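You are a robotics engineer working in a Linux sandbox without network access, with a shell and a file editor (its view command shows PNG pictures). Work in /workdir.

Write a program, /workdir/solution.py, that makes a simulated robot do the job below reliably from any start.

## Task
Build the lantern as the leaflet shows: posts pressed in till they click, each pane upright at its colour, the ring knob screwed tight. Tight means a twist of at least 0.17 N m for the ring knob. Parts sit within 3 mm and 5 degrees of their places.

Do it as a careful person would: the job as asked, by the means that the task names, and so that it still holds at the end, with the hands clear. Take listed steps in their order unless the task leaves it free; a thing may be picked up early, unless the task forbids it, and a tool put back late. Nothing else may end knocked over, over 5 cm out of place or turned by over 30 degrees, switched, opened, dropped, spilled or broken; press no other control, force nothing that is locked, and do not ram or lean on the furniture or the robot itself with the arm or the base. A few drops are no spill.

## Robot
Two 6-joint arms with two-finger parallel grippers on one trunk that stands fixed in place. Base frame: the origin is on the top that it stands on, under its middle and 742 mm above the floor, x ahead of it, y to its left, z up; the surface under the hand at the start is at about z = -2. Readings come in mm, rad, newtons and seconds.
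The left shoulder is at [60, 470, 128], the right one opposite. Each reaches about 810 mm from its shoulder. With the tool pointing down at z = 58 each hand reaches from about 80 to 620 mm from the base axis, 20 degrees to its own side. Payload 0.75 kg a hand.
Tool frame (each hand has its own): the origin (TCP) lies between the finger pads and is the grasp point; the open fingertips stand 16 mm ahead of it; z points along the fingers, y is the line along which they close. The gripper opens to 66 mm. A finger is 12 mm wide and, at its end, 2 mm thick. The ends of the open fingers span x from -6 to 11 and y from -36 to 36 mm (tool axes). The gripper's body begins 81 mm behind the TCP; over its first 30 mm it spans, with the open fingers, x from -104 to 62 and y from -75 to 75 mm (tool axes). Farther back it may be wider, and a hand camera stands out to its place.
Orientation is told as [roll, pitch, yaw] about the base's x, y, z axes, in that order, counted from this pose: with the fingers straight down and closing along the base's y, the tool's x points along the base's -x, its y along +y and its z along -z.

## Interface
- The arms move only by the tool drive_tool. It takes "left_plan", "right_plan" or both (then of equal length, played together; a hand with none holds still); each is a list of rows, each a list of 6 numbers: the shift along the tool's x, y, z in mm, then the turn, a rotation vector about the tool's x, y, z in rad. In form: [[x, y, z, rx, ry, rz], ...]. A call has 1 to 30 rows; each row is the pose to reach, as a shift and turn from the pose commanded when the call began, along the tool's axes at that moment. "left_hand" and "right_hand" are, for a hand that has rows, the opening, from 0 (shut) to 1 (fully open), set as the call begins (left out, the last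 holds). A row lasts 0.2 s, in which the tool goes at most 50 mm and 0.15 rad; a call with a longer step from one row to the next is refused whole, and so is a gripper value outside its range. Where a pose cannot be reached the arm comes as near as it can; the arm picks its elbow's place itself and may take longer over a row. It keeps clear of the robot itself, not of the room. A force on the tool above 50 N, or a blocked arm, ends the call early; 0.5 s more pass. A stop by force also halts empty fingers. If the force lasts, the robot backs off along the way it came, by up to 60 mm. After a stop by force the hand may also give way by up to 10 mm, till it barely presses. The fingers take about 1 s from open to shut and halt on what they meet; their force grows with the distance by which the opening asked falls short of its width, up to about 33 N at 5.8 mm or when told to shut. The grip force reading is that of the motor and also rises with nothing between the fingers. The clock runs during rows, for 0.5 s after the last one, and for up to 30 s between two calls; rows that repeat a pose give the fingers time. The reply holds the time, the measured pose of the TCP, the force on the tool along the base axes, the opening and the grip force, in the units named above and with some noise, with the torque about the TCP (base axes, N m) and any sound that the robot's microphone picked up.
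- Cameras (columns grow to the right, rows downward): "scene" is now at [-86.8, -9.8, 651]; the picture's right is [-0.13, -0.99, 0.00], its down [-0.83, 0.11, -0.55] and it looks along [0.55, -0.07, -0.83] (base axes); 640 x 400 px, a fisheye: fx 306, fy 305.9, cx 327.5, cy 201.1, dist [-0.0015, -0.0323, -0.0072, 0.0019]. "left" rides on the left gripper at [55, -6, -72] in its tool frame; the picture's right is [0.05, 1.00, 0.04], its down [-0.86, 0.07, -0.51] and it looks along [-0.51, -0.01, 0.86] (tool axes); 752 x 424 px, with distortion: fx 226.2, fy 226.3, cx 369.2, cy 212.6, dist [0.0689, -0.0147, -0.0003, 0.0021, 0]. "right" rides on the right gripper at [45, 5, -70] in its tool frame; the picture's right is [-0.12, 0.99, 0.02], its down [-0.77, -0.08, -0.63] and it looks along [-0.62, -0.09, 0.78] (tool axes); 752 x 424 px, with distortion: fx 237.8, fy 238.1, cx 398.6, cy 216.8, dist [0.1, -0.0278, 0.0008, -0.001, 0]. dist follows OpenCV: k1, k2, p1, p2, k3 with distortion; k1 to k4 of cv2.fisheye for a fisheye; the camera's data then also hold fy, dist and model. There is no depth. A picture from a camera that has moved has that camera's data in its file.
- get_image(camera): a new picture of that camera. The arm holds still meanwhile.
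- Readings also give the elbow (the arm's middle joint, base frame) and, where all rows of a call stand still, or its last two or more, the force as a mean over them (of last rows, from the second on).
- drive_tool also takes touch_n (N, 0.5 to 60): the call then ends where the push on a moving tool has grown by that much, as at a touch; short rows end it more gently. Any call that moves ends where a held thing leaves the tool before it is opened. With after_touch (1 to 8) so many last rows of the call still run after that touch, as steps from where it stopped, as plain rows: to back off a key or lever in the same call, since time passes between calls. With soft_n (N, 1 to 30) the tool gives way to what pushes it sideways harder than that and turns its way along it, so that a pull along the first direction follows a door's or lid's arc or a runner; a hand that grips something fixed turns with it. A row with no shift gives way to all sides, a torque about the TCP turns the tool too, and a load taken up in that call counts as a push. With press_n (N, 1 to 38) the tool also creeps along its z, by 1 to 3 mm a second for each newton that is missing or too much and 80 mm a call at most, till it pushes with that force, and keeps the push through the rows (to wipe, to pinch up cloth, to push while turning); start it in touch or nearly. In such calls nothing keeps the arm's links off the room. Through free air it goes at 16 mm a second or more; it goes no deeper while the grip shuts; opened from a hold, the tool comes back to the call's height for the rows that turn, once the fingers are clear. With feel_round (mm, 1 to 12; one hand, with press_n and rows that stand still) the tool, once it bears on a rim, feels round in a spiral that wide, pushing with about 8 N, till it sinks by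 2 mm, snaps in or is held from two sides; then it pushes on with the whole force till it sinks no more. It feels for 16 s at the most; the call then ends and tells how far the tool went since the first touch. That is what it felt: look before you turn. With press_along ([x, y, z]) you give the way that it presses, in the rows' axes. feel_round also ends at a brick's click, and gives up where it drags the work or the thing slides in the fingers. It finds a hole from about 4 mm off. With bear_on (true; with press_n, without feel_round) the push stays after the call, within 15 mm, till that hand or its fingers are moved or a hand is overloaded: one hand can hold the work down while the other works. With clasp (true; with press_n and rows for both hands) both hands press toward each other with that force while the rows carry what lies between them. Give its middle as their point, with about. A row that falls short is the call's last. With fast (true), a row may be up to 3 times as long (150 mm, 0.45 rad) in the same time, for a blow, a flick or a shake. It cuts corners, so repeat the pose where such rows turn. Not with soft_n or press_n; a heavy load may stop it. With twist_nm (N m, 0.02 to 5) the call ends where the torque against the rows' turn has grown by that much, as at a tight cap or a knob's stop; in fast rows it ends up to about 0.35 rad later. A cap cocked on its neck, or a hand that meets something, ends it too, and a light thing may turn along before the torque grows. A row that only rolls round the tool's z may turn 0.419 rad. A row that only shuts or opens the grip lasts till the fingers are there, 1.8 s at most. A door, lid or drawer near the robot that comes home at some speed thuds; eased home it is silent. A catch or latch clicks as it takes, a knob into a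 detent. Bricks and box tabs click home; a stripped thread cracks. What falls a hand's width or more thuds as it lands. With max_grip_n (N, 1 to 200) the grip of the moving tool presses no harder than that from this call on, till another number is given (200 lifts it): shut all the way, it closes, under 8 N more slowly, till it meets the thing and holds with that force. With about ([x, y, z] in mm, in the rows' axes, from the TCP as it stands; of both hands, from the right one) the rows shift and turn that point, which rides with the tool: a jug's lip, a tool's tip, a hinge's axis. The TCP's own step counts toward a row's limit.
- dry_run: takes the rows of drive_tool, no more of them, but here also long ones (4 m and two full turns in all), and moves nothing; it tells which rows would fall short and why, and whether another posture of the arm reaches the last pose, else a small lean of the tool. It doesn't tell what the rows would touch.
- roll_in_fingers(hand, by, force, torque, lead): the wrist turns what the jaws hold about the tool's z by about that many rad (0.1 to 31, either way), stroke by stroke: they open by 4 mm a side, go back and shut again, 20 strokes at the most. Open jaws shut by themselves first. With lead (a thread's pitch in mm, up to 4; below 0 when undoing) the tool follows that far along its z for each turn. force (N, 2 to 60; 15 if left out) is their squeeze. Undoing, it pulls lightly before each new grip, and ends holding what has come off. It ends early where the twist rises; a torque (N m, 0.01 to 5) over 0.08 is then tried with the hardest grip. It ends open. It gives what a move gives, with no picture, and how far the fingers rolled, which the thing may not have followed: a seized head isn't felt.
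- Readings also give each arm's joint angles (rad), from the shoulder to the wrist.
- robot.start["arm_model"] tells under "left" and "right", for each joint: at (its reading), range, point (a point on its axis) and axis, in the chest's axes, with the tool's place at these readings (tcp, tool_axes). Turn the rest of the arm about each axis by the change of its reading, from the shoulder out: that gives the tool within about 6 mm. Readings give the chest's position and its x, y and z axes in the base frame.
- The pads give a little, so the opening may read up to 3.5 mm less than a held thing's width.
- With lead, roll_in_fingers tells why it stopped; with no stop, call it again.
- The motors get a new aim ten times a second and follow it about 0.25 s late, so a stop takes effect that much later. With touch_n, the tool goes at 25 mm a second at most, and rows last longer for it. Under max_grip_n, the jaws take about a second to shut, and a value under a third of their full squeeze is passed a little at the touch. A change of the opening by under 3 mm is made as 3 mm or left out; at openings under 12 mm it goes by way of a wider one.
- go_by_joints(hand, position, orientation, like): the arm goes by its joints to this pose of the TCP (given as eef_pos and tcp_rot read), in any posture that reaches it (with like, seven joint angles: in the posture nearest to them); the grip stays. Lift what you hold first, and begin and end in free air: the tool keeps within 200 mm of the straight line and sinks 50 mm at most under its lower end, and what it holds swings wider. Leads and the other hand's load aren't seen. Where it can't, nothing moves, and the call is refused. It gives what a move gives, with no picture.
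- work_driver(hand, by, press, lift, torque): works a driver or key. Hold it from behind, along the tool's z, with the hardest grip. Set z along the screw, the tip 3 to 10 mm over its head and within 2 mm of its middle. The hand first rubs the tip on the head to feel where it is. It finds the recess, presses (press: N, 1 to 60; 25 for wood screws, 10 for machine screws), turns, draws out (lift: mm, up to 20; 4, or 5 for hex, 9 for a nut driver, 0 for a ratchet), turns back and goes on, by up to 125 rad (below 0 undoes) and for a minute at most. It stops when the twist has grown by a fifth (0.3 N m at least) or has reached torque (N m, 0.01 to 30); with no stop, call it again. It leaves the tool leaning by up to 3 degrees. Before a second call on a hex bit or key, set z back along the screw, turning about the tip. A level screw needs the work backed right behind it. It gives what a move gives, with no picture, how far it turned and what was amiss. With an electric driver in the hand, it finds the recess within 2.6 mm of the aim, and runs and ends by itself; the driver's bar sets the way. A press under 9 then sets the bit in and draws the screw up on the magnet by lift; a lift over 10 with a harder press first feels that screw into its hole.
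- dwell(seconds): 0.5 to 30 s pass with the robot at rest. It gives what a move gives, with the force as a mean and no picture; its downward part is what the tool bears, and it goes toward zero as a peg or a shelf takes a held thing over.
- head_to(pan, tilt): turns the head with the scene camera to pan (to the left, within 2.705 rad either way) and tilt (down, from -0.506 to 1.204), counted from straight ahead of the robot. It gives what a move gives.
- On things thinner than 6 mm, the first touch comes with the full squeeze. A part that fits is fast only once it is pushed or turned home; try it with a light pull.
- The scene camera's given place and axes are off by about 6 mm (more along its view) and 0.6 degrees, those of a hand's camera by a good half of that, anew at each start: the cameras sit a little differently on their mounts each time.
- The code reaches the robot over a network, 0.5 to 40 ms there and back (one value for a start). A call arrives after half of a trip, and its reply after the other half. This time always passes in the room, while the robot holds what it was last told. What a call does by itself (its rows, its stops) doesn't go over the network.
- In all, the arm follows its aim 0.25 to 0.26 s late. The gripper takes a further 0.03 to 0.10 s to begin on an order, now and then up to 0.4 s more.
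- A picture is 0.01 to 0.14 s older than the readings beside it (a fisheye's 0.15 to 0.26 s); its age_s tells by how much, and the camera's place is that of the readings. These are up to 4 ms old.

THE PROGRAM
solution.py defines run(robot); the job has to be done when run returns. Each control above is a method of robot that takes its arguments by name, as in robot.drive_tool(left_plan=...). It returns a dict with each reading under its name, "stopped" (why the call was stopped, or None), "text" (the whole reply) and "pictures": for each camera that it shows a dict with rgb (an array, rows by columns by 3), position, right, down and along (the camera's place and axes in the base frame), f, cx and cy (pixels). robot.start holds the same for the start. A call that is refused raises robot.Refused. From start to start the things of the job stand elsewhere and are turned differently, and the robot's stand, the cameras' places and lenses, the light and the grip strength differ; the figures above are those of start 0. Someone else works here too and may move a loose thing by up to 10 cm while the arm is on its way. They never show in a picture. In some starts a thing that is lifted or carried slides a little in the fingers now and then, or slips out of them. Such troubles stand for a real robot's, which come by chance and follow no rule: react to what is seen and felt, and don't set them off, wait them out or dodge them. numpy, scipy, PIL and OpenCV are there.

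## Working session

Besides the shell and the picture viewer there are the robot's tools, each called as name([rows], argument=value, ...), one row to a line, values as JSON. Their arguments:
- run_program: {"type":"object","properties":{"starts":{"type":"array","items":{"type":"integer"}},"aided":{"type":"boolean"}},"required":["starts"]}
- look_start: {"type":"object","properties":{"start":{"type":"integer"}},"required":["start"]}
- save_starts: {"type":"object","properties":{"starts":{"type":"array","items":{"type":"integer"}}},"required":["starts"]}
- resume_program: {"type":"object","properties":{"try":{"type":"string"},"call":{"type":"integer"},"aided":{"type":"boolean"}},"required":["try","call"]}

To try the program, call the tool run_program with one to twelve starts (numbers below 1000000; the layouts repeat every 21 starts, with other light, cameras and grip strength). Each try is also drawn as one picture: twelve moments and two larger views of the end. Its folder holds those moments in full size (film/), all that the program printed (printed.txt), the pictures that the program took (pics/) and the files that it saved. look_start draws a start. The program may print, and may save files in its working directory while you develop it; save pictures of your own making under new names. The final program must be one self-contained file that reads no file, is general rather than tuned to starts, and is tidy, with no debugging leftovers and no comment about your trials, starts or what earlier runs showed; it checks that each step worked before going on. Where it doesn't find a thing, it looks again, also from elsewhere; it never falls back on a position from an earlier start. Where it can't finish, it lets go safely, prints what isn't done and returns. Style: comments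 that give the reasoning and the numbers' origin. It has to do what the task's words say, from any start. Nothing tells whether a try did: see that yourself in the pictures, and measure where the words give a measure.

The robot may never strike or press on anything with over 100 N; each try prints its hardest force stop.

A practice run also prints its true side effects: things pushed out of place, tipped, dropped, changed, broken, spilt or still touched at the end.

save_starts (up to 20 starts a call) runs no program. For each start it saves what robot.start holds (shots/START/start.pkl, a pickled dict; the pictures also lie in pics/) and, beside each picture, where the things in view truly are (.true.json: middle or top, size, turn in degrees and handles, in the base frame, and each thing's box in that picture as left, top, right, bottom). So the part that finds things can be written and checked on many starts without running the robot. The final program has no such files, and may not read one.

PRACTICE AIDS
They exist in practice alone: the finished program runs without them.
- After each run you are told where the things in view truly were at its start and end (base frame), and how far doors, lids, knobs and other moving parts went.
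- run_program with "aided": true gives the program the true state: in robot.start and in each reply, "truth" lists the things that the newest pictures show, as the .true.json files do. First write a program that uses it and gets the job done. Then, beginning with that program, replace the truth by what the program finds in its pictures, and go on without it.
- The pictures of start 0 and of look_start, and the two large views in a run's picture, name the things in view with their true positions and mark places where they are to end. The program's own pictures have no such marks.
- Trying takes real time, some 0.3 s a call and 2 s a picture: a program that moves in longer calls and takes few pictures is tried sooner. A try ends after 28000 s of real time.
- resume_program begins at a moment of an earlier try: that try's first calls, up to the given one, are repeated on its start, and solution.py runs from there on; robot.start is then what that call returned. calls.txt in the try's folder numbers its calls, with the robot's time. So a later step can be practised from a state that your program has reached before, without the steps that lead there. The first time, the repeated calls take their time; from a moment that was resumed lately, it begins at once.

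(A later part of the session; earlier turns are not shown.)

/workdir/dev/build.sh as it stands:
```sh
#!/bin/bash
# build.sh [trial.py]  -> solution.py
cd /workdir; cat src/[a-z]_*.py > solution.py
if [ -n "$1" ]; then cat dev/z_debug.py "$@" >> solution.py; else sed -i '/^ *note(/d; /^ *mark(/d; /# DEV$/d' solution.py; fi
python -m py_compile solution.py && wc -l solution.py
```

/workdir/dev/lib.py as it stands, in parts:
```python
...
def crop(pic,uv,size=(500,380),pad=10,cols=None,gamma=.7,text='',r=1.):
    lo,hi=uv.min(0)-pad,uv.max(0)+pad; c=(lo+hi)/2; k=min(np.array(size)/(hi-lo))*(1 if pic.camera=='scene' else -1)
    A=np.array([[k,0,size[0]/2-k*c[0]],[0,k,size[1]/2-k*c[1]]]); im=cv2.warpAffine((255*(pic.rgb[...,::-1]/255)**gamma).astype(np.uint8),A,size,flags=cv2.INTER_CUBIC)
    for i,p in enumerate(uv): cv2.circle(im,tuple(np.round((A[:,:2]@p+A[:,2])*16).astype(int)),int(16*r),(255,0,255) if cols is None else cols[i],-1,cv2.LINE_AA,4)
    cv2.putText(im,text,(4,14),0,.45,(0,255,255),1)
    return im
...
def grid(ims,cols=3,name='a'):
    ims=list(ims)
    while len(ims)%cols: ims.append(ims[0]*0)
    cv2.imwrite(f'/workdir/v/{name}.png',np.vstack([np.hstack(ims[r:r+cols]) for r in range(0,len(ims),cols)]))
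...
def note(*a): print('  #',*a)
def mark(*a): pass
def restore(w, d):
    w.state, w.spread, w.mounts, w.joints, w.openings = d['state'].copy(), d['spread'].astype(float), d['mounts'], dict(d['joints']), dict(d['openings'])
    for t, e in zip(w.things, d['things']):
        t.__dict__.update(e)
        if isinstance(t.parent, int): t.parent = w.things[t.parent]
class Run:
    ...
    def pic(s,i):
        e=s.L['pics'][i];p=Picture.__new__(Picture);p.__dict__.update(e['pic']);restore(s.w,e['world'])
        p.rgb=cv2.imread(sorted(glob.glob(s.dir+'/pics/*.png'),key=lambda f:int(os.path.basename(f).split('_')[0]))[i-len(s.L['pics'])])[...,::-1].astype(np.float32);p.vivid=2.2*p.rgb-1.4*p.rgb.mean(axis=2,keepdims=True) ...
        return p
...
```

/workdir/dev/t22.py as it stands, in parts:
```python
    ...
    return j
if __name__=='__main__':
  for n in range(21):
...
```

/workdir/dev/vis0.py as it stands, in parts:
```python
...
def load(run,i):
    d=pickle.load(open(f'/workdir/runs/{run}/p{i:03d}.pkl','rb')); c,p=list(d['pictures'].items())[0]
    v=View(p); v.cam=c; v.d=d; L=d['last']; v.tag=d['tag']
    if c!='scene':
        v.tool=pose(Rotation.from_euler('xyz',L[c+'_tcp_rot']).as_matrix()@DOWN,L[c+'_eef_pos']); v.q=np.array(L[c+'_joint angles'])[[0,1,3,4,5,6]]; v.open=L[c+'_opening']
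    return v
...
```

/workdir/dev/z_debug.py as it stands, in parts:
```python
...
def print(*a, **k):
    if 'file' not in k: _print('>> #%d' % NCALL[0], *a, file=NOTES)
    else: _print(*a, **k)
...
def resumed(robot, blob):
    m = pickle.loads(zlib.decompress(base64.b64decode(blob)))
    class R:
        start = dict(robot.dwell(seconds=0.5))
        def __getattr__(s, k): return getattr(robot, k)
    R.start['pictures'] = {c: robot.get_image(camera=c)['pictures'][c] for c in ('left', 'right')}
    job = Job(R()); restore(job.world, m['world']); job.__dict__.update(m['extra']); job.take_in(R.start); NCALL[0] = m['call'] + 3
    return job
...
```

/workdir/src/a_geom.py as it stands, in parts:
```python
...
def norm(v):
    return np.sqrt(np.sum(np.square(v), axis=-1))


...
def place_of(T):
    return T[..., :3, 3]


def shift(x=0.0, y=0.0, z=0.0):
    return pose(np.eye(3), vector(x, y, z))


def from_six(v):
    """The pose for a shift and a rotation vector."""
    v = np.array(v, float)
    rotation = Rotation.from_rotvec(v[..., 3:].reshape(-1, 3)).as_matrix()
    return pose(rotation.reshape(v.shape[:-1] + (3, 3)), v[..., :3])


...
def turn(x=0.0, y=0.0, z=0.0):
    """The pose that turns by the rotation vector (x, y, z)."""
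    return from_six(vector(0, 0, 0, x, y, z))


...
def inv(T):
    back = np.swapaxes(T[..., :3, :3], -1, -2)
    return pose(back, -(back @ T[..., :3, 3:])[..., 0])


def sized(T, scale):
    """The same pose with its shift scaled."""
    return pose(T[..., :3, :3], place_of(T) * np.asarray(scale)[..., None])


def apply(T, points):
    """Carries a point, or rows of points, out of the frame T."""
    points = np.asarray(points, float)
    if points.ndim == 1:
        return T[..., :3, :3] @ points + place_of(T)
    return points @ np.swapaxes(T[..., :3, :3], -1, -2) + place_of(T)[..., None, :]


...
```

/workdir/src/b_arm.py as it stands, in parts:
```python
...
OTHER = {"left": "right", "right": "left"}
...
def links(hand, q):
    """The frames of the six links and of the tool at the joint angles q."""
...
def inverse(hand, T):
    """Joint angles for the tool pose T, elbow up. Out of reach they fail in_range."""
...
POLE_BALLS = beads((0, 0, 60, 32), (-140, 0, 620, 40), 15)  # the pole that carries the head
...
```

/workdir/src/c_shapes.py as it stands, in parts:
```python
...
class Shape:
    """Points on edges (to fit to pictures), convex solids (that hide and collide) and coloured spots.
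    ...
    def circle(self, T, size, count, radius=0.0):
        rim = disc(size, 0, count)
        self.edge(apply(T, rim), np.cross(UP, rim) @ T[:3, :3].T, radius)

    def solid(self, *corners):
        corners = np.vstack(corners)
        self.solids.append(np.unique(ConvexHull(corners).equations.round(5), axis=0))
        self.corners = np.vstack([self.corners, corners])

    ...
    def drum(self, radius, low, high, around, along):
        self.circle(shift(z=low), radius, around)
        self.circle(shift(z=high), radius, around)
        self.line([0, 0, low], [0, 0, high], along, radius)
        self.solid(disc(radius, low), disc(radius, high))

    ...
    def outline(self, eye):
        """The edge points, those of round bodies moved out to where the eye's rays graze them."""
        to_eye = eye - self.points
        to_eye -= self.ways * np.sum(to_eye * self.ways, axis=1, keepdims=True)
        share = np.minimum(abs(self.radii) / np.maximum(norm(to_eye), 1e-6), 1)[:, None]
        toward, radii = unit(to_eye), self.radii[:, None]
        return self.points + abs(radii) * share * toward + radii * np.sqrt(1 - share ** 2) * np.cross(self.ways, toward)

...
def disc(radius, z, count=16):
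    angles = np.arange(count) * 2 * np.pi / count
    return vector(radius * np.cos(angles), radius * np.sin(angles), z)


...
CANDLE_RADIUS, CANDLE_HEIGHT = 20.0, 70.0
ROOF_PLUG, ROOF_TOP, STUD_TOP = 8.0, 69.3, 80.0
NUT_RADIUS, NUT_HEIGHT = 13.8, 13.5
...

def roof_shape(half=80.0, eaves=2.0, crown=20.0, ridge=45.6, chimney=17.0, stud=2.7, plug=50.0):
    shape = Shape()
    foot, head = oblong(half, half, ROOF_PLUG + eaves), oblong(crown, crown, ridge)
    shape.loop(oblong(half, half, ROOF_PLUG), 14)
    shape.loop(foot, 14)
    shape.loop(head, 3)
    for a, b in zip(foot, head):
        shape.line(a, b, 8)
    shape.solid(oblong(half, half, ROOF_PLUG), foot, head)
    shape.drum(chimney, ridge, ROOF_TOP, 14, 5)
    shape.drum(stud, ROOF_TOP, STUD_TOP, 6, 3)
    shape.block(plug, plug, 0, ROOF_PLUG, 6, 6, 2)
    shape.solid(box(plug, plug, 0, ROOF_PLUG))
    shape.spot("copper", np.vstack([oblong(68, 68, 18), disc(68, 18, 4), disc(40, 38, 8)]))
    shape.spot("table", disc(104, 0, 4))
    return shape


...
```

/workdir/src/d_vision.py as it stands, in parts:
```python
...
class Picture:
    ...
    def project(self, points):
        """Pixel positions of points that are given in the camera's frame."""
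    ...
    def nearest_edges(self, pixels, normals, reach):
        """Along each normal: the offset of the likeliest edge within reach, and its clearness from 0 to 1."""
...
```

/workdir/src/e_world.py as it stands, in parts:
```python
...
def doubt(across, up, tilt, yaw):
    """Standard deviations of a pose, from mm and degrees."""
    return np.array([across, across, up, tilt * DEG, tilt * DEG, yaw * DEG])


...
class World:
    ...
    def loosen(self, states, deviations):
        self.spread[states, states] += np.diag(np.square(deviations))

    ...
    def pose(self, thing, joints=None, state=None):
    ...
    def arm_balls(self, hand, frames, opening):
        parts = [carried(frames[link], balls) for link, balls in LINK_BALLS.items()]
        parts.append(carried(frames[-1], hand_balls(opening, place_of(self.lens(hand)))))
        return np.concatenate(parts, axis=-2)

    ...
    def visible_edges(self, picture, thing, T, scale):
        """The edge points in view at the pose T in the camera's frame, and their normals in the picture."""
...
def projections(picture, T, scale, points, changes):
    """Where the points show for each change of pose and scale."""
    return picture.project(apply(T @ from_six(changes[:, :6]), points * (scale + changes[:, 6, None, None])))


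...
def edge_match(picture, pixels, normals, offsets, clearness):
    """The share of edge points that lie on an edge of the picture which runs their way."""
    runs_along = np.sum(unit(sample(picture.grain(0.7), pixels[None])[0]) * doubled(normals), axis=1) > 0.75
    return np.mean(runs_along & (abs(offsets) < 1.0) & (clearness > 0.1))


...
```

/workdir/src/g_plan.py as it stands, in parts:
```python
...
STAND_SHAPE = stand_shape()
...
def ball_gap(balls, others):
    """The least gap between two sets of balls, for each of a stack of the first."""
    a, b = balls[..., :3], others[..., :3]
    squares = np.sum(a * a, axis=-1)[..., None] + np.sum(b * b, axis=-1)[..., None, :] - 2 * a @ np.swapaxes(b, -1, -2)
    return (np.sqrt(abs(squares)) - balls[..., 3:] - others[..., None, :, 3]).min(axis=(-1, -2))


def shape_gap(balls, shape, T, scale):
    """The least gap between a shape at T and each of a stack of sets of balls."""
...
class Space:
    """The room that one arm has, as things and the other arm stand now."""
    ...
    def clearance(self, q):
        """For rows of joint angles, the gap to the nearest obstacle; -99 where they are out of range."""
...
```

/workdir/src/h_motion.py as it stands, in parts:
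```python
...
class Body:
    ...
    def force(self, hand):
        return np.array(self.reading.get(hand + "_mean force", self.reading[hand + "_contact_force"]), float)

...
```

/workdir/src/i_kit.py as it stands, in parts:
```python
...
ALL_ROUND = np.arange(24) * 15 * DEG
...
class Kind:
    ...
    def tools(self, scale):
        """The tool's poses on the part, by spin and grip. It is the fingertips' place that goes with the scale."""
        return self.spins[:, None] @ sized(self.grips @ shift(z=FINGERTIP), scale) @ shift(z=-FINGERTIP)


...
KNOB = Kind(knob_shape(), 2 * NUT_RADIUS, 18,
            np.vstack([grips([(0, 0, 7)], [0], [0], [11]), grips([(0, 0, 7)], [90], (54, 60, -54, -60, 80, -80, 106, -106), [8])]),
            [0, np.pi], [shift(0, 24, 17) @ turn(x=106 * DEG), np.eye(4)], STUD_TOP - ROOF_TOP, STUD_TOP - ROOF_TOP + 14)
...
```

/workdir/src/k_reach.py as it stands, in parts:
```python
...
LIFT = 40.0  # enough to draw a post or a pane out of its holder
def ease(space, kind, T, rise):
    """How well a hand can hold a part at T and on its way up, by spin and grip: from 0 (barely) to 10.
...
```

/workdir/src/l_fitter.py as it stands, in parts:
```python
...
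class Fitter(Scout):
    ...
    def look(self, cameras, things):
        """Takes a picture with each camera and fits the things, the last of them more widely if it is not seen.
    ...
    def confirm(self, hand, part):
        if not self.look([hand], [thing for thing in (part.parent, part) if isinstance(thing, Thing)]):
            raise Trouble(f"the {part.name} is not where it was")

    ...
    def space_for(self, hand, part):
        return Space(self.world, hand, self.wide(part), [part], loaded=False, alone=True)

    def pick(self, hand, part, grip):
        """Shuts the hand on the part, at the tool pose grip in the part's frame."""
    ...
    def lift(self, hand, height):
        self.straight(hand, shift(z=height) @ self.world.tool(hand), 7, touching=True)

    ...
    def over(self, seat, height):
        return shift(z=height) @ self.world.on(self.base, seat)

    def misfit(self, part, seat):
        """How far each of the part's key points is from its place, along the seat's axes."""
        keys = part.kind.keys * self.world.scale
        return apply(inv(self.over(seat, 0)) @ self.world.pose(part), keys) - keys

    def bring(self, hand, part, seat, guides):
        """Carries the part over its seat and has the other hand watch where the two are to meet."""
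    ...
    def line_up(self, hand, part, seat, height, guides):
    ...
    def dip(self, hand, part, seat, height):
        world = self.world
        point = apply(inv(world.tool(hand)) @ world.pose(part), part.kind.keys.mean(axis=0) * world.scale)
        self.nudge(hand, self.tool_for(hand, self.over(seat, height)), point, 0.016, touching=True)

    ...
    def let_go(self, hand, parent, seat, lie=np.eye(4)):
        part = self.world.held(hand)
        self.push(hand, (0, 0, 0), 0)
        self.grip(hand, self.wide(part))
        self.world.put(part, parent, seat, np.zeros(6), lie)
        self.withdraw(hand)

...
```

run_program(starts=[5,17])

```text
start 5: the program ran to its end; ended at 874 s after 533 calls; force stops 0; side effects: none; picture: runs/015_start5/film.png
truly, at the start (base frame, mm): lantern base middle [201.0, -107.0, 9.0], turned -177.0 degrees; lantern candle middle [304.0, 46.0, 26.0], turned 134.0 degrees; green pane middle [376.0, -233.0, 70.0], turned -2.0 degrees; yellow pane middle [374.0, -275.0, 70.0], turned -2.0 degrees; blue pane middle [373.0, -317.0, 70.0], turned -2.0 degrees; red pane middle [371.0, -360.0, 70.0], turned -2.0 degrees; top frame middle [270.0, 265.0, 0.0], turned 9.0 degrees; copper roof middle [339.0, -587.0, 31.0], turned -21.0 degrees; corner post middle [397.0, 125.0, 84.0], turned -170.0 degrees; corner post middle [400.0, 80.0, 84.0], turned 93.0 degrees; corner post middle [402.0, 36.0, 84.0], turned 93.0 degrees; corner post middle [404.0, -8.0, 84.0], turned 93.0 degrees; ring knob middle [231.0, 78.0, 2.0], turned -86.0 degrees; post holder middle [401.0, 58.0, 5.0], turned -87.0 degrees; pane holder middle [373.0, -298.0, 7.0], turned -92.0 degrees; lantern leaflet middle [560.0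, -125.0, 123.0], turned -93.0 degrees
truly, at the end (base frame, mm): lantern base middle [201.0, -107.0, 9.0], turned -177.0 degrees; yellow pane middle [198.0, -50.0, 85.0], turned 3.0 degrees; blue pane middle [257.0, -104.0, 85.0], turned -87.0 degrees; red pane middle [144.0, -110.0, 85.0], turned 93.0 degrees; top frame middle [201.0, -106.0, 164.0], turned -87.0 degrees; copper roof middle [200.0, -107.0, 201.0], turned -177.0 degrees; corner post middle [142.0, -54.0, 85.0], turned -87.0 degrees; corner post middle [254.0, -48.0, 85.0], turned 93.0 degrees; corner post middle [148.0, -167.0, 85.0], turned 94.0 degrees; corner post middle [261.0, -160.0, 85.0], turned 93.0 degrees; ring knob middle [231.0, 78.0, 2.0], turned -86.0 degrees; pane holder middle [373.0, -298.0, 7.0], turned -92.0 degrees; post holder middle [400.0, 59.0, 5.0], turned -87.0 degrees; lantern leaflet middle [560.0, -125.0, 123.0], turned -93.0 degrees; folded red t-shirt middle [168.0, 753.0, 22.0], turned -92.0 degrees

start 17: the program ran to its end; ended at 263 s after 126 calls; force stops 0; side effects: none; picture: runs/015_start17/film.png
truly, at the start (base frame, mm): lantern base middle [241.0, -53.0, 7.0], turned -178.0 degrees; lantern candle middle [194.0, 57.0, 24.0], turned 10.0 degrees; green pane middle [297.0, -269.0, 68.0], turned 23.0 degrees; yellow pane middle [281.0, -230.0, 68.0], turned 23.0 degrees; blue pane middle [312.0, -305.0, 68.0], turned 23.0 degrees; red pane middle [328.0, -344.0, 68.0], turned 23.0 degrees; top frame middle [304.0, 303.0, -2.0], turned -154.0 degrees; copper roof middle [300.0, -558.0, 29.0], turned -52.0 degrees; corner post middle [469.0, 238.0, 82.0], turned 75.0 degrees; corner post middle [458.0, 196.0, 82.0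], turned 75.0 degrees; corner post middle [446.0, 153.0, 82.0], turned -14.0 degrees; corner post middle [435.0, 110.0, 82.0], turned 75.0 degrees; ring knob middle [316.0, 109.0, 0.0], turned -171.0 degrees; post holder middle [452.0, 174.0, 3.0], turned -105.0 degrees; pane holder middle [304.0, -287.0, 5.0], turned -67.0 degrees; lantern leaflet middle [621.0, -105.0, 134.0], turned -95.0 degrees
truly, at the end (base frame, mm): lantern base middle [241.0, -52.0, 7.0], turned -179.0 degrees; lantern candle middle [194.0, 57.0, 24.0], turned 10.0 degrees; green pane middle [297.0, -269.0, 68.0], turned 23.0 degrees; yellow pane middle [281.0, -230.0, 68.0], turned 23.0 degrees; blue pane middle [312.0, -305.0, 68.0], turned 23.0 degrees; red pane middle [328.0, -344.0, 68.0], turned 23.0 degrees; top frame middle [304.0, 303.0, -2.0], turned -154.0 degrees; copper roof middle [300.0, -558.0, 29.0], turned -52.0 degrees; corner post middle [469.0, 238.0, 82.0], turned 75.0 degrees; corner post middle [458.0, 196.0, 82.0], turned 75.0 degrees; corner post middle [186.0, -110.0, 83.0], turned 2.0 degrees; corner post middle [298.0, -107.0, 83.0], turned 92.0 degrees; ring knob middle [316.0, 109.0, 0.0], turned -171.0 degrees; pane holder middle [304.0, -287.0, 5.0], turned -67.0 degrees; post holder middle [452.0, 174.0, 3.0], turned -105.0 degrees; lantern leaflet middle [621.0, -105.0, 134.0], turned -95.0 degrees
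line 1230, in travel
    self.follow(hand, forward(hand, rows), **options)
    ~~~~~~~~~~~^^^^^^^^^^^^^^^^^^^^^^^^^^^^^^^^^^^^^^
  File "solution.py", line 1187, in follow
    raise Trouble(f"the {hand} arm was stopped: {self.reading['stopped']}")
<run_path>.Trouble: the right arm was stopped: None
```

```bash
cd /workdir && for s in 5 17; do grep -E "choose|final|heard|miss" runs/015_start$s/notes.txt | cut -c1-120 | head -24; tail -32 runs/015_start$s/notes.txt | cut -c1-170; done
```

```text
  #51 choose post 9.213389945025071 right 1
  #79 drive_tool heard: snap
  #86 final [-0.1  -0.05  0.19 -0.06  0.15 -0.1 ]
  #87 choose post 8.428484587160593 right 2
  #118 drive_tool heard: snap
  #125 final [-0.2   0.04  0.15  0.04 -0.02  0.52]
  #126 choose post 9.206519870180257 left 1
  #155 drive_tool heard: snap
  #162 final [ 0.25  0.01  0.53 -0.1  -0.06 -0.06]
  #163 choose post 9.990101579798692 left 0
  #210 drive_tool heard: snap
  #217 final [ 0.22  0.06  0.48  0.04 -0.21  0.06]
  #218 choose candle 9.989032073629264 right 0
  #254 final [-0.25  0.07  4.61  0.27  0.01 -0.  ]
  #256 choose blue pane 9.916258292502505 right 7
  #314 miss blue pane pic 117 left m0.50 n32 s1
  #314 final [ 0.   -0.01 -0.57  0.1  -0.17  0.  ]
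  #315 choose green pane 9.913240475680471 right 0
  #355 miss post pic 134 left m0.35 n54 s1
  #360 miss post pic 136 left m0.48 n54 s0
  #360 final [-0.    0.01 -1.53  0.4   0.67 -0.18]
  #361 choose red pane 9.960702023608164 right 0
  #404 final [ 0.   -0.12 -0.25 -0.05  0.26  0.24]
  #406 choose yellow pane 9.21839049726027 right 1
  #454 MARK done yellow pane t=756 cpu=71
  #454 choose top frame 9.214744102464932 left 11
  #463 settled 2 0.69
  #464 gripped top frame 22.6 32.6 [ 1.1  -2.53  3.01]
  #466 in hand [-0.27 -0.03 -0.93 -0.27  0.45  0.4 ]
  #473 miss post pic 179 right m0.37 n27 s0
  #473 miss post pic 179 right m0.41 n27 s0
  #473 miss post pic 179 right m0.41 n27 s0
  #473 line up [-0.62 -1.64  8.63 -0.61 -0.73  9.34 -1.52 -0.73  9.29 -1.52 -1.63  8.58]
  #479 settled 6 0.74
  #481 line up [ 0.39 -0.35 -0.01  0.39 -0.43  0.13  0.47 -0.43  0.35  0.47 -0.35  0.21]
  #481 MARK lined top frame t=799 cpu=75
  #482 dip [0.33 0.12 5.3  0.33 0.44 5.51 0.01 0.44 4.99 0.01 0.13 4.78] [  4.8 -22.9   4.1]
  #484 seen 9.363138644075224 [0.4  0.38 5.24 0.4  0.64 5.45 0.14 0.65 4.97 0.14 0.39 4.76]
  #485 down [-0.04  0.66  0.98 -0.04  0.71  1.1  -0.09  0.71  1.93 -0.09  0.67  1.8 ] [  3.82 -20.96   5.08]
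  #487 seen [0.02 0.82 0.92 0.02 0.72 1.02 0.12 0.72 1.95 0.12 0.82 1.85] in hand [-0.13 -0.02 -0.61 -0.29  0.05  0.38]
  #492 final [0.14 0.55 0.73 0.19 0.15 0.07]
  #493 MARK done top frame t=815 cpu=76
  #493 choose roof 9.983674029583877 right 0
  #502 settled 1 0.76
  #503 gripped roof 31.2 32.9 [ 1.95 -0.41  4.71]
  #505 in hand [ 0.9  -0.04 -0.33 -0.09  0.05 -0.49]
  #513 line up [ 0.09 -0.19  7.06  0.09 -0.27  6.87  0.17 -0.27  5.9   0.17 -0.19  6.08]
  #519 settled 6 0.71
  #521 line up [-0.11 -0.26  0.34 -0.11 -0.58  0.16  0.21 -0.58  0.11  0.21 -0.26  0.29]
  #521 MARK lined roof t=859 cpu=79
  #522 dip [-0.3  -0.19  2.95 -0.3  -0.45  2.95 -0.04 -0.45  3.11 -0.04 -0.19  3.11] [ 3.4 10.  -0.5]
  #524 seen 7.48934927574707 [-0.24 -0.16  2.84 -0.24 -0.51  2.94  0.11 -0.51  3.19  0.11 -0.16  3.09]
  #525 down [ 0.18 -0.78  0.86  0.18 -1.16  1.03  0.57 -1.16  1.76  0.57 -0.78  1.59] [ 2.09  4.02 11.75]
  #527 seen [ 0.35 -0.3   1.47  0.35 -0.66  1.35  0.71 -0.66  1.61  0.71 -0.29  1.73] in hand [ 0.91  0.06 -0.54 -0.34 -0.17 -0.38]
  #532 final [ 0.49 -0.23  1.59 -0.12 -0.11  0.15]
  #533 MARK done roof t=874 cpu=80
  #53 choose post 8.42105093880511 left 2
  #83 drive_tool heard: snap
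  #90 final [ 0.29  0.11  1.84 -0.15  0.04  0.24]
  #91 choose post 9.122011267916628 left 1
  #118 drive_tool heard: snap
  #125 final [ 0.06  0.15  0.17  0.14 -0.   -0.33]
  #100 settled 2 0.51
  #101 gripped post 17.8 31.9 [ 2.02 -0.92  0.01]
  #103 in hand [-0.58  0.03  0.41  0.43 -0.36 -0.03]
  #110 line up [-0.01  0.13  6.85]
  #111 settled 1 0.32
  #113 line up [-0.33  0.14 -0.29]
  #113 MARK lined post t=246 cpu=22
  #114 dip [0.04 0.65 8.12] [  4.6 -20.5   2.8]
  #116 seen 13.095147377059156 [-0.24  0.11  8.39]
  #117 down [-0.33 -0.26  1.49] [  4.55 -19.33   4.27]
  #118 drive_tool heard: snap
  #118 push 20 [[0.01 0.27 0.12]] [ 0.33 -1.36 16.5 ] snap
  #120 seen [ 0.21 -0.03  0.45] in hand [-0.38  0.04 -0.3   0.1  -0.01  0.41]
  #125 final [ 0.06  0.15  0.17  0.14 -0.   -0.33]
  #126 drive_tool right hand out of reach, approached as far as the arm can: row 14 (row 14: the arm would meet the robot's body; short by 22.0 mm and 0.105 rad)
  #126 Traceback (most recent call last):
  File "solution.py", line 1706, in run
    try: trial(robot)
         ~~~~~^^^^^^^
  File "solution.py", line 1734, in trial
    j.park(OTHER[h]); mark(j,'done '+p.name)
    ~~~~~~^^^^^^^^^^
  File "solution.py", line 1330, in park
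    self.travel(hand, goal)
    ~~~~~~~~~~~^^^^^^^^^^^^
  File "solution.py", line 1230, in travel
    self.follow(hand, forward(hand, rows), **options)
    ~~~~~~~~~~~^^^^^^^^^^^^^^^^^^^^^^^^^^^^^^^^^^^^^^
  File "solution.py", line 1187, in follow
    raise Trouble(f"the {hand} arm was stopped: {self.reading['stopped']}")
<run_path>.Trouble: the right arm was stopped: None
```

```bash
cd /workdir && sed -n '/choose candle/,/choose top/p' runs/015_start5/notes.txt | grep -v -E "MARK|settled" | cut -c1-140; grep -h settled runs/015_start*/notes.txt | awk '{printf "%s/%s ",$3,$4}'
```

```text
  #218 choose candle 9.989032073629264 right 0
  #230 gripped candle 35.9 33.2 [ 0.9   1.79 -2.48]
  #232 in hand [-0.43  0.01 -1.51 -0.03  0.1   0.  ]
  #240 line up [ 0.5  -1.22  9.  ]
  #243 line up [ 0.17 -0.07  0.13]
  #244 dip [ 0.06 -0.34  4.91] [0.3 1.1 3. ]
  #246 seen 9.368026855909351 [-0.07 -0.39  5.61]
  #247 down [-0.28  0.06  2.19] [-1.99 -4.78  9.57]
  #249 seen [-0.5  -0.14  2.14] in hand [-0.23  0.04 -1.86  0.12 -0.44  0.  ]
  #254 final [-0.25  0.07  4.61  0.27  0.01 -0.  ]
  #256 choose blue pane 9.916258292502505 right 7
  #267 gripped blue pane 2.9 33.1 [1.07 0.39 3.24]
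  #269 in hand [ 0.   -0.04 -0.62 -0.1   0.26  0.09]
  #275 line up [-1.76 -0.49  5.89 -1.76 -0.88  6.36]
  #283 line up [-1.1   0.67 -1.25 -1.09 -0.16 -0.76]
  #291 line up [ 0.07 -0.39  1.23  0.08 -1.24  1.44]
  #299 line up [-1.46  0.27  0.42 -1.46 -0.15  0.55]
  #301 dip [ -0.03   0.1  136.05  -0.03  -0.46 136.2 ] [ 6.4 10.   5. ]
  #303 seen 140.54848740929827 [ -0.51   0.05 135.84  -0.51  -0.53 136.06]
  #304 slide 120.54848740929827 [ -0.05  -0.55 120.84  -0.05  -0.57 120.5 ] [5.63 9.7  4.85]
  #305 slide 80.54848740929827 [-0.13  0.61 81.05 -0.12  0.11 81.09] [5.48 8.72 2.72]
  #306 slide 10 [0.34 0.22 9.11 0.34 0.1  9.23] [0.53 0.04 3.07]
  #307 down [-0.06 -0.89  0.11 -0.06 -1.25  0.43] [-0.23  0.02  9.27]
  #309 seen [ 0.97 -0.86  0.18  0.97 -1.02  0.02] in hand [-0.33 -0.16 -0.92  0.02  0.48 -0.02]
  #314 miss blue pane pic 117 left m0.50 n32 s1
  #314 final [ 0.   -0.01 -0.57  0.1  -0.17  0.  ]
  #315 choose green pane 9.913240475680471 right 0
  #326 gripped green pane 2.9 32.7 [-5.37 -3.74 -0.21]
  #328 in hand [-0.74 -0.01  0.39 -0.19 -0.03  0.18]
  #335 line up [-3.49 -0.36  8.62 -3.45 -0.58 11.32]
  #342 line up [-0.3  -0.82 -0.14 -0.3  -1.15  0.38]
  #344 line up [-0.19 -0.85 -0.18 -0.19 -1.2   0.39]
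  #346 line up [-0.16 -0.8  -0.19 -0.16 -1.13  0.41]
  #347 dip [  0.15  -0.46 136.42   0.15  -0.71 136.72] [2.6 8.4 4.4]
  #349 seen 140.47255487057558 [  0.33  -0.74 136.27   0.33  -0.98 136.52]
  #350 slide 120.47255487057558 [  0.76  -0.33 120.74   0.76  -0.18 120.51] [3.93 7.23 4.01]
  #351 slide 80.47255487057558 [-0.2  -0.31 81.62 -0.2  -0.53 81.35] [4.01 7.14 2.78]
  #352 slide 10 [-0.25 -0.66  8.11 -0.25 -0.95  8.42] [ 0.23 -0.69  3.34]
  #353 down [-0.2  -0.23 -0.15 -0.2  -0.29 -0.1 ] [-0.17 -1.5  12.46]
  #355 miss post pic 134 left m0.35 n54 s1
  #355 seen [ 0.66 -0.32 -0.03  0.66 -0.24 -0.51] in hand [-0.66 -0.02  0.53  0.11 -0.24  0.01]
  #360 miss post pic 136 left m0.48 n54 s0
  #360 final [-0.    0.01 -1.53  0.4   0.67 -0.18]
  #361 choose red pane 9.960702023608164 right 0
  #371 gripped red pane 2.9 33.0 [7.58 2.28 0.35]
  #373 in hand [-0.6  -0.03  0.33 -0.19 -0.81 -0.03]
  #380 line up [ 3.43  0.05 10.06  3.45  0.52  7.86]
  #385 line up [ 1.62 -0.42  0.68  1.62 -0.05  0.  ]
  #390 line up [ 0.77 -0.2  -0.53  0.77  0.29 -0.6 ]
  #391 dip [  1.08  -0.05 138.14   1.09   0.35 138.28] [ 3.3 10.1  4.4]
  #393 seen 140.45370118050045 [  0.78  -0.28 137.86   0.79   0.14 138.11]
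  #394 slide 120.45370118050045 [  0.86   0.03 120.96   0.86  -0.11 121.36] [2.77 9.44 4.12]
  #395 slide 80.45370118050045 [-0.    0.23 83.02  0.    0.25 83.56] [2.47 7.34 3.07]
  #396 slide 10 [0.4  0.16 8.75 0.4  0.02 8.85] [0.04 1.14 2.68]
  #397 down [-0.39  0.13 -0.36 -0.39 -0.19 -0.04] [0.47 0.33 7.31]
  #399 seen [ 0.55  0.33 -0.16  0.55 -0.   -0.26] in hand [-0.72  0.01 -0.3   0.04  0.03  0.18]
  #404 final [ 0.   -0.12 -0.25 -0.05  0.26  0.24]
  #406 choose yellow pane 9.21839049726027 right 1
  #415 gripped yellow pane 2.9 32.9 [-0.11 -0.37  2.7 ]
  #417 in hand [-0.18 -0.05  1.02 -0.25 -0.62 -0.03]
  #424 line up [ 2.87  1.64 10.54  2.88  1.17  9.16]
  #429 line up [-0.35  1.44  0.11 -0.35  1.26  0.69]
  #436 line up [ 0.62  1.58 -0.09  0.62  0.94  0.16]
  #438 line up [ 0.66  1.76 -0.08  0.66  1.11  0.14]
  #439 dip [  0.48   1.02 137.35   0.49  -0.21 137.4 ] [ 2.7 13.   6.1]
  #441 seen 140.45415869479942 [  0.37   1.34 137.64   0.38   0.26 137.63]
  #442 slide 120.45415869479942 [ -0.65   0.44 120.24  -0.65   0.5  120.5 ] [ 2.93 11.18  3.77]
  #443 slide 80.45415869479942 [-0.54  0.76 81.37 -0.54  0.93 81.55] [2.48 8.66 1.92]
  #444 slide 10 [-1.26  0.34  9.83 -1.26  0.4  10.12] [-0.29 -2.2   4.1 ]
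  #445 down [-1.31  0.07  0.45 -1.31  0.    0.89] [ 1.12  3.29 10.68]
  #447 seen [-1.   -0.24 -0.4  -1.   -0.13 -0.32] in hand [-0.58 -0.12  1.05  0.11  0.21  0.06]
  #452 miss post pic 172 left m0.53 n30 s0
  #452 miss post pic 172 left m0.53 n30 s0
  #452 final [-0.   -0.02 -0.59 -0.25  0.01 -0.1 ]
  #454 choose top frame 9.214744102464932 left 11
1/0.59 6/0.60 2/0.51 1/0.32 1/0.86 3/0.53 1/0.70 6/0.42 2/0.66 2/0.31 1/0.62 6/0.82 6/0.95 2/0.79 1/0.28 1/0.62 6/1.11 6/1.59 6/0.90 1/0.42 3/0.47 5/0.45 0/0.43 0/0.43 0/0.38 2/0.90 3/0.41 3/0.58 1/0.52 3/0.35 5/0.42 0/0.50 0/0.59 2/0.69 6/0.74 1/0.76 6/0.71 
```

View /workdir/runs/015_start5/film.png

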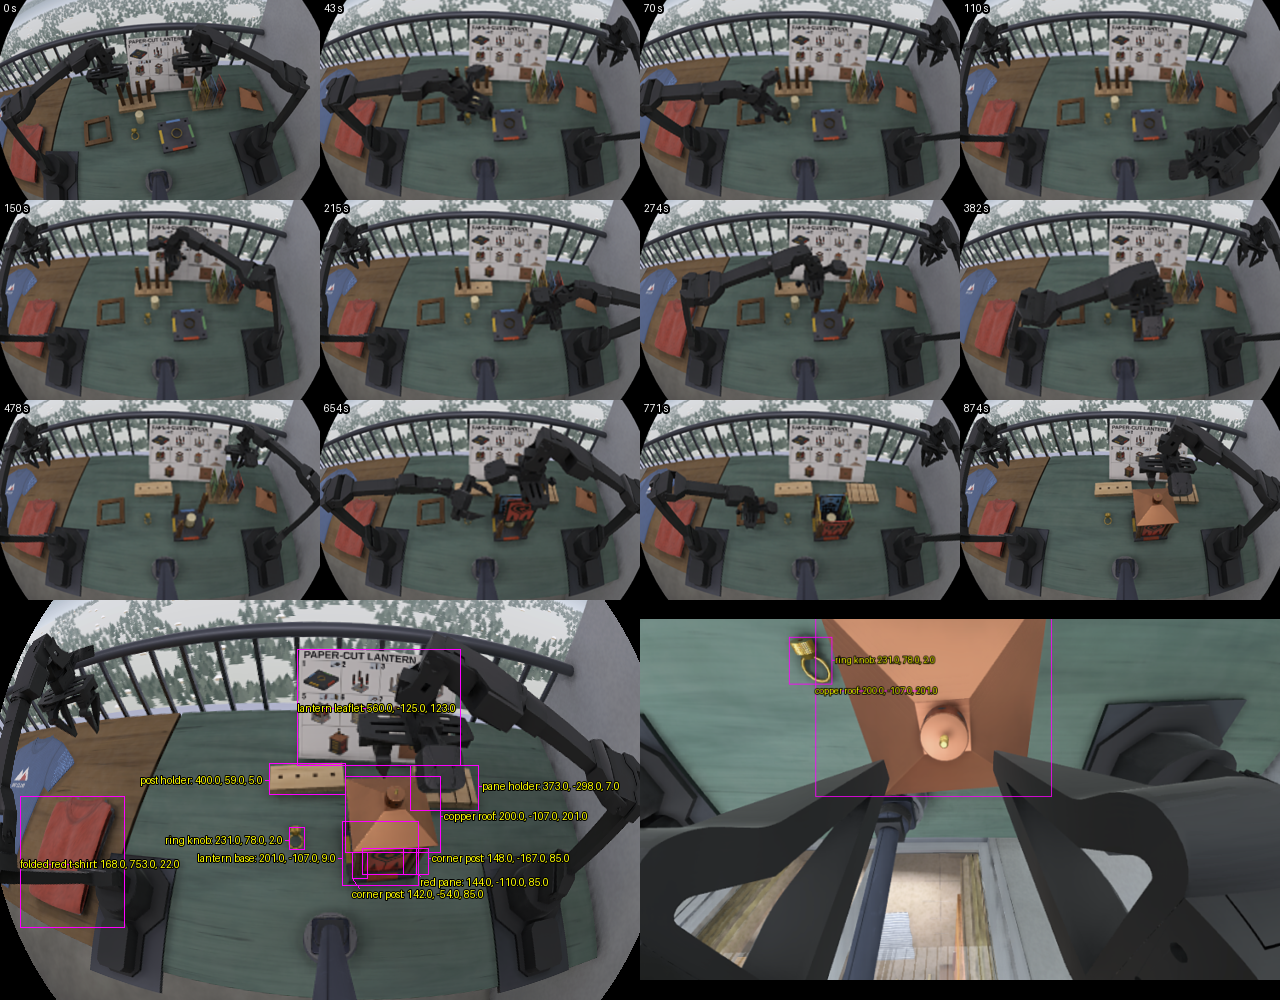

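```bash
cd /workdir && sed -i 's/return shift(z=height) @ self.world.on(self.base, seat)/return self.world.on(self.base, seat) @ shift(z=height)/' src/l_fitter.py && sed -i 's/ROOF_PLUG, ROOF_TOP, STUD_TOP = 8.0/ROOF_PLUG, ROOF_TOP, STUD_TOP = 7.0/; s/eaves=2.0/eaves=3.0/' src/c_shapes.py
cat > dev/resume.sh <<'E'
#!/bin/bash
# resume.sh RUN CALL trial.py : builds a solution whose trial gets the job as it was at the mark with that call number
cd /workdir; python - "$1" "$2" > /tmp/blob.py <<'P'
import sys,pickle,zlib,base64
L=pickle.load(open(f'/workdir/runs/{sys.argv[1]}/log.pkl','rb'))
m=[m for m in L['marks'] if pickle.loads(m)['call']==int(sys.argv[2])][-1]
print('BLOB=%r'%base64.b64encode(zlib.compress(m)))
P
dev/build.sh /tmp/blob.py $3
E
chmod +x dev/resume.sh
cat > dev/trial2.py <<'E'
def trial(robot):
    j=resumed(robot,BLOB); w=j.world; K=np.array([1,1,1,57,57,57]); p=j.knob; G=[j.roof]
    j.roof.seat=j.roof.seat@shift(z=1); w.state[j.roof.states][2]-=.94
    p.home=j.roof.seat@sized(from_six(w.state[j.roof.states]),1/w.scale)@shift(z=ROOF_TOP)
    h='left'; sp=j.space_for(h,p); here=ease(sp,KNOB,w.pose(p),LIFT); homes=p.home@turn(z=ALL_ROUND)
    there=ease(sp,KNOB,j.over(homes,0),KNOB.rise)[:,0]; sc=np.minimum(here.max(0),there.max(0)); g=sc.argmax(); note(sc)
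    s=here[:,g].argmax(); seat=homes[there[:,g].argmax()]@inv(KNOB.spins[s])
    j.pick(h,p,KNOB.tools(w.scale)[s,g]); j.lift(h,LIFT); j.confirm(h,p); note('in hand',w.state[p.states]*K)
    j.bring(h,p,seat,G); e=p.kind.engage*w.scale
    j.line_up(h,p,seat,e+2,G); mark(j,'lined')
    for z in (e-1,e-3,e-5,e-7,e-10):
        j.dip(h,p,seat,z); note('dip',z,j.misfit(p,seat).ravel(),j.force(h)); j.look([OTHER[h],h],G+[p]); note('seen',j.misfit(p,seat).ravel(),w.state[p.states]*K)
        if j.misfit(p,seat)[0,2]>z+2.5: break
    mark(j,'dipped')
    j.let_go(h,j.base,seat@shift(z=j.misfit(p,seat)[0,2]/w.scale)); w.loosen(p.states,doubt(1,3,5,5)); j.look([OTHER[h],h],G+[p]); note('final',j.misfit(p,seat),w.state[p.states]*K)
    mark(j,'released')
E
dev/resume.sh 015_start5 533 dev/trial2.py; tail -2 runs/015_start5/calls.txt
cat > dev/t23.py <<'E'
from lib import *
r=Run('015_start17');r.pic(-1);w=r.w;h='right';j=r.j
aim=r.marks[-1]['extra']['aim'][h];T=aim@from_six(r.L['calls'][-1][1]['right_plan']);sp=Space(w,h);q=inverse(h,T)
b=w.arm_balls(h,links(h,q),66)
print(np.c_[place_of(T),q,sp.clearance(q),ball_gap(b,POLE_BALLS),ball_gap(b[:,16:],b[:,:11]),shape_gap(b,STAND_SHAPE,np.eye(4),1)][8:18])
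E
cd dev; python t23.py
```

```text
1725 solution.py
532 869.0 s get_image
533 873.5 s drive_tool
[[ 228.33 -370.8   124.56    1.59   -0.26    2.72   -1.02    1.5     1.42   38.43  245.48   69.95   38.43]
 [ 228.29 -393.81  123.41    1.52   -0.3     2.73   -0.97    1.52    1.38   39.23  253.89   60.65   40.6 ]
 [ 225.59 -415.96  121.91    1.46   -0.33    2.74   -0.92    1.54    1.34   34.61  262.96   51.49   34.61]
 [ 220.4  -436.96  120.08    1.39   -0.37    2.76   -0.87    1.56    1.31   33.31  272.52   42.48   33.94]
 [ 212.91 -456.52  117.97    1.33   -0.4     2.77   -0.81    1.58    1.27   22.46  282.41   33.66   22.46]
 [ 203.35 -474.41  115.62    1.27   -0.44    2.78   -0.76    1.59    1.23   11.54  292.51   25.04   11.54]
 [ 203.74 -465.32  123.54    1.18   -0.42    2.69   -0.72    1.61    1.15   24.73  289.22   33.83   24.73]
 [ 204.24 -459.95  131.39    1.1    -0.42    2.62   -0.67    1.63    1.08   38.61  292.92   43.34   38.61]
 [ 206.06 -454.65  140.09    1.02   -0.42    2.54   -0.63    1.65    1.     40.52  301.4    55.07   40.52]
 [ 209.21 -449.62  149.72    0.94   -0.41    2.47   -0.58    1.67    0.92   40.71  314.35   66.64   40.71]]
```

resume_program(try="015_start5", call=533)

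```text
start 5: the program ran to its end; ended at 931 s after 46 calls; force stops 0; side effects: the hand isn't clear of lt knob; picture: runs/016_start5/film.png
truly, at the start (base frame, mm): lantern base middle [201.0, -107.0, 9.0], turned -177.0 degrees; lantern candle middle [304.0, 46.0, 26.0], turned 134.0 degrees; green pane middle [376.0, -233.0, 70.0], turned -2.0 degrees; yellow pane middle [374.0, -275.0, 70.0], turned -2.0 degrees; blue pane middle [373.0, -317.0, 70.0], turned -2.0 degrees; red pane middle [371.0, -360.0, 70.0], turned -2.0 degrees; top frame middle [270.0, 265.0, 0.0], turned 9.0 degrees; copper roof middle [339.0, -587.0, 31.0], turned -21.0 degrees; corner post middle [397.0, 125.0, 84.0], turned -170.0 degrees; corner post middle [400.0, 80.0, 84.0], turned 93.0 degrees; corner post middle [402.0, 36.0, 84.0], turned 93.0 degrees; corner post middle [404.0, -8.0, 84.0], turned 93.0 degrees; ring knob middle [231.0, 78.0, 2.0], turned -86.0 degrees; post holder middle [401.0, 58.0, 5.0], turned -87.0 degrees; pane holder middle [373.0, -298.0, 7.0], turned -92.0 degrees; lantern leaflet middle [560.0, -125.0, 123.0], turned -93.0 degrees
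truly, at the end (base frame, mm): lantern base middle [201.0, -107.0, 9.0], turned -177.0 degrees; green pane middle [204.0, -164.0, 85.0], turned -177.0 degrees; blue pane middle [257.0, -104.0, 85.0], turned -87.0 degrees; red pane middle [144.0, -110.0, 85.0], turned 93.0 degrees; copper roof middle [200.0, -107.0, 201.0], turned -177.0 degrees; corner post middle [142.0, -54.0, 85.0], turned -87.0 degrees; corner post middle [254.0, -48.0, 85.0], turned 93.0 degrees; corner post middle [148.0, -167.0, 85.0], turned 94.0 degrees; corner post middle [260.0, -160.0, 85.0], turned 93.0 degrees; ring knob middle [200.0, -107.0, 259.0], turned 65.0 degrees; pane holder middle [373.0, -298.0, 7.0], turned -92.0 degrees; lantern leaflet middle [560.0, -125.0, 123.0], turned -93.0 degrees; post holder middle [400.0, 59.0, 5.0], turned -87.0 degrees
```

```bash
cd /workdir && ls runs | tail -1; cut -c1-170 runs/016*/notes.txt | tail -42
```

```text
016_start5
  #536 [-78.9    4.59   4.45   7.17   6.86   4.28   5.81  -3.1   -3.1 ]
  #544 miss ring knob pic 2 left m0.48 n77 s2
  #544 miss ring knob pic 2 left m0.51 n77 s2
  #545 settled 1 0.64
  #546 gripped ring knob 25.3 32.7 [-0.19  8.1   2.05]
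  #548 in hand [ 0.58 -0.06 -0.53  0.33  0.2   0.23]
  #556 line up [-0.19 -0.23 11.51]
  #557 settled 1 0.49
  #559 line up [-0.12  0.01 -0.58]
  #559 MARK lined t=919 cpu=4
  #560 dip 9.017273721543365 [0.64 0.36 7.19] [-0.4 -3.5  3.4]
  #562 seen [0.82 0.33 7.02] [ 0.69  0.01 -0.71  0.52  0.52  1.48]
  #563 dip 7.017273721543365 [0.3  0.28 6.62] [-0.4  8.3 -1.5]
  #565 seen [0.33 0.29 6.71] [ 0.73  0.01 -0.77  0.52  0.54  1.68]
  #566 dip 5.017273721543365 [0.04 0.   5.99] [-0.6  3.8  1.1]
  #568 seen [ 0.1  -0.06  5.89] [ 0.71 -0.04 -0.67  0.28  0.49  1.8 ]
  #569 dip 3.017273721543365 [ 0.03 -0.25  4.63] [-0.3 -3.9  6.9]
  #571 seen [-0.01 -0.22  4.6 ] [ 0.65  0.04 -0.68  0.33  0.69  1.76]
  #572 dip 0.01727372154336493 [-0.04 -0.36  4.51] [-2.1 -7.8 11.9]
  #574 seen [-0.1  -0.18  4.49] [ 0.68  0.13 -0.73  0.4   0.18  1.82]
  #574 MARK dipped t=924 cpu=6
  #579 miss ring knob pic 20 left m0.49 n77 s6
  #579 final [[-0.92 -0.64  5.2 ]] [-0.92 -0.64  0.7   1.18  0.63 -0.97]
  #579 MARK released t=931 cpu=6
```

```bash
cd /workdir/dev; python show.py 016_start5 knob 544 558 559 -573 -578 579
```

```text
(no output)
```

View /workdir/v/a.png

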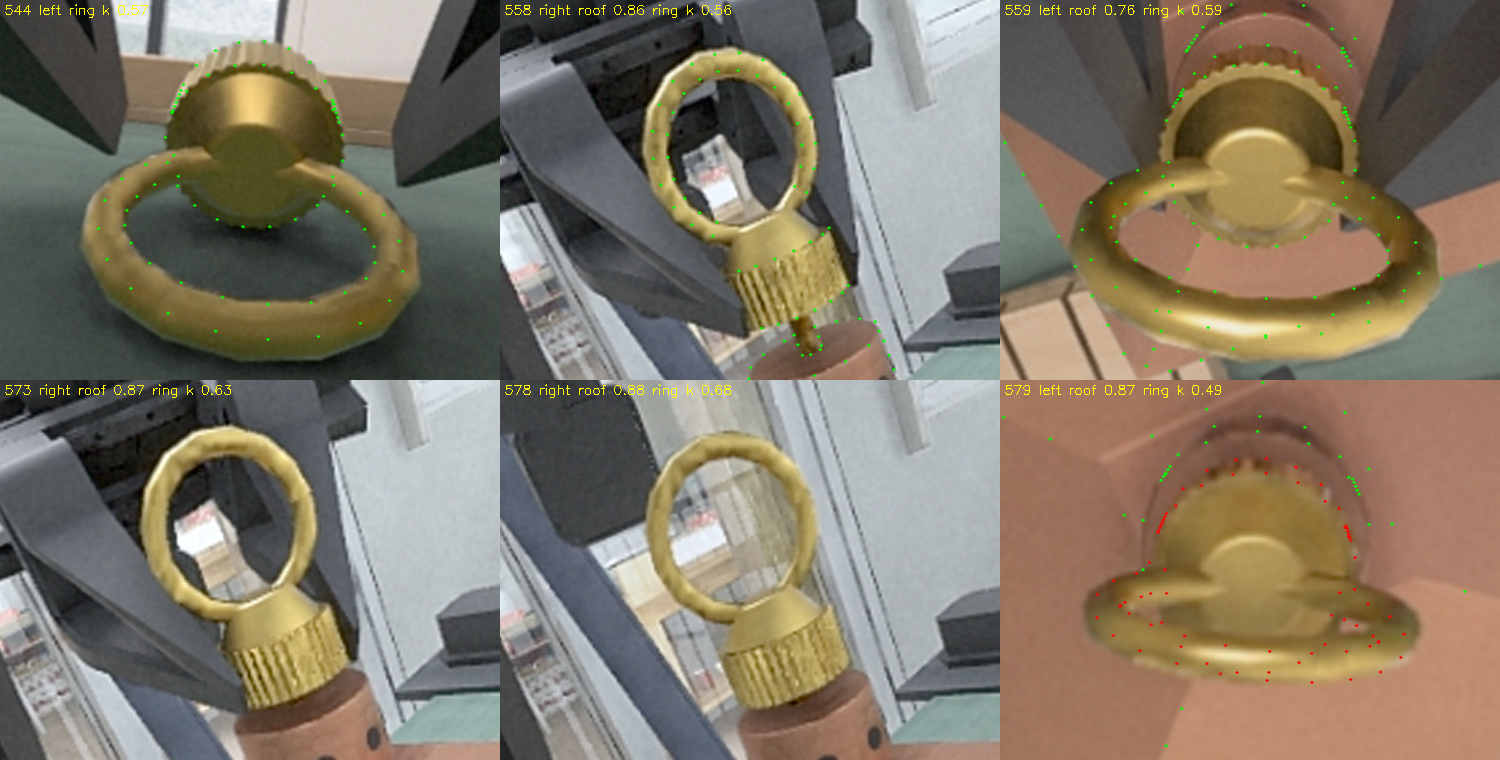

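```bash
cd /workdir && cat > dev/t24.py <<'E'
from lib import *
def fit(runs,name,make,p0,maxd=260,fixscale=True,reaches=(6,5,4,3,3,2,2,1.5)):
    E=[]
    for rn in runs:
        r=Run(rn)
        for i,f in {f[0]:f for f in r.L['fits'] if name in r.w.things[f[1]].name and f[0]>=0}.items():
            if f[3]>.45 and norm(place_of(f[6][0]))<maxd: E.append([r,i,r.pic(i),f[1],f[6][0],r.w.scale])
    p=np.array(p0,float);n=len(p)
    for reach in reaches:
        H=np.eye(n)/4;b=(p0-p)/4;parts=[];M=[];ims=[]
        for e in E:
            r,i,pic,k,T,s=e;restore(r.w,r.L['pics'][i]['world']);th=r.w.things[k];th.shape=make(*p);eye=place_of(inv(T))/s
            P,N=r.w.visible_edges(pic,th,T,s)
            if len(P)<10: continue
            O=th.shape.outline(eye);ix=norm(O[:,None]-P).argmin(0)
            px=projections(pic,T,s,P,1e-4*np.eye(7,7,-1));A=np.sum((px[1:]-px[0])*N,2).T/1e-4
            B=np.array([np.sum((pic.project(apply(T,make(*(p+d)).outline(eye)[ix]*s))-px[0])*N,1)/1e-3 for d in 1e-3*np.eye(n)]).T
            o,c=pic.nearest_edges(px[0],N,reach);W=c/(1+(o/(.5*reach))**2)**2*2;M.append(edge_match(pic,px[0],N,o,c))
            C=np.linalg.inv(A.T@(A*W[:,None])+np.diag([3,3,3,2e4,2e4,2e4]));AB=A.T@(B*W[:,None]);a=A.T@(W*o)
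            H+=B.T@(B*W[:,None])-AB.T@C@AB;b+=B.T@(W*o)-AB.T@C@a;parts.append((e,C,a,AB));ims.append((pic,px[0],M[-1]))
        d=np.linalg.solve(H,b);p+=d
        for e,C,a,AB in parts: e[4]=e[4]@from_six(C@(a-AB@d))
    print(name,len(E),p,np.mean(M),np.array(M));return [crop(a,b,text='%.2f'%m) for a,b,m in ims]
def knob(R,h,neck,nt,mid,ring,wire):
    s=Shape();s.drum(R,0,h,20,6);s.solid(disc(R-1,h),disc(neck,nt));s.circle(shift(z=nt),neck,10);s.circle(shift(z=mid)@turn(x=np.pi/2),ring,22,wire);return s
def candle(R,h):
    s=Shape();s.drum(R,0,h,28,12);return s
def roof(half,plug,eave,crown,ridge,chimney,top,stud,st):
    g=globals();g['ROOF_PLUG'],g['ROOF_TOP'],g['STUD_TOP']=plug,top,st;return roof_shape(half,eave-plug,crown,ridge,chimney,stud)
if __name__=='__main__':
    a=fit(['016_start5'],'knob',knob,[13.8,13.5,7,21,35,16.5,2.3]);b=fit(['015_start5'],'candle',candle,[20,65]);c=fit(['015_start5','016_start5'],'roof',roof,[80,7,10,20,45.6,17,69.3,2.7,80],reaches=(2,2,1.5,1.5))
    grid([a[0],a[2],a[7],b[-1],b[-2],b[3]])
E
cd dev; python t24.py
```

```text
knob 21 [13.7  13.25  7.07 21.05 35.24 16.81  2.36] 0.7912813688567429 [0.9  0.81 0.72 0.67 0.79 0.76 0.74 0.79 0.77 0.87 0.77 0.82 0.79 0.87 0.76 0.84 0.81 0.85 0.78 0.84 0.68]
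candle 16 [20.07 65.39] 0.8649434597292088 [1.   1.   0.94 0.86 0.9  0.86 0.88 0.83 0.77 0.85 0.81 0.78 0.88 0.8  0.79 0.9 ]
roof 27 [80.24  7.01  9.99 20.   45.29 17.02 69.3   2.86 80.  ] 0.8107085824370656 [0.89 0.83 0.92 0.8  0.82 0.82 0.81 0.84 0.78 0.92 0.63 0.85 0.73 0.86 0.76 0.85 0.71 0.87 0.71 0.81 0.72 0.87 0.75 0.85 0.72 0.87 0.91]
```

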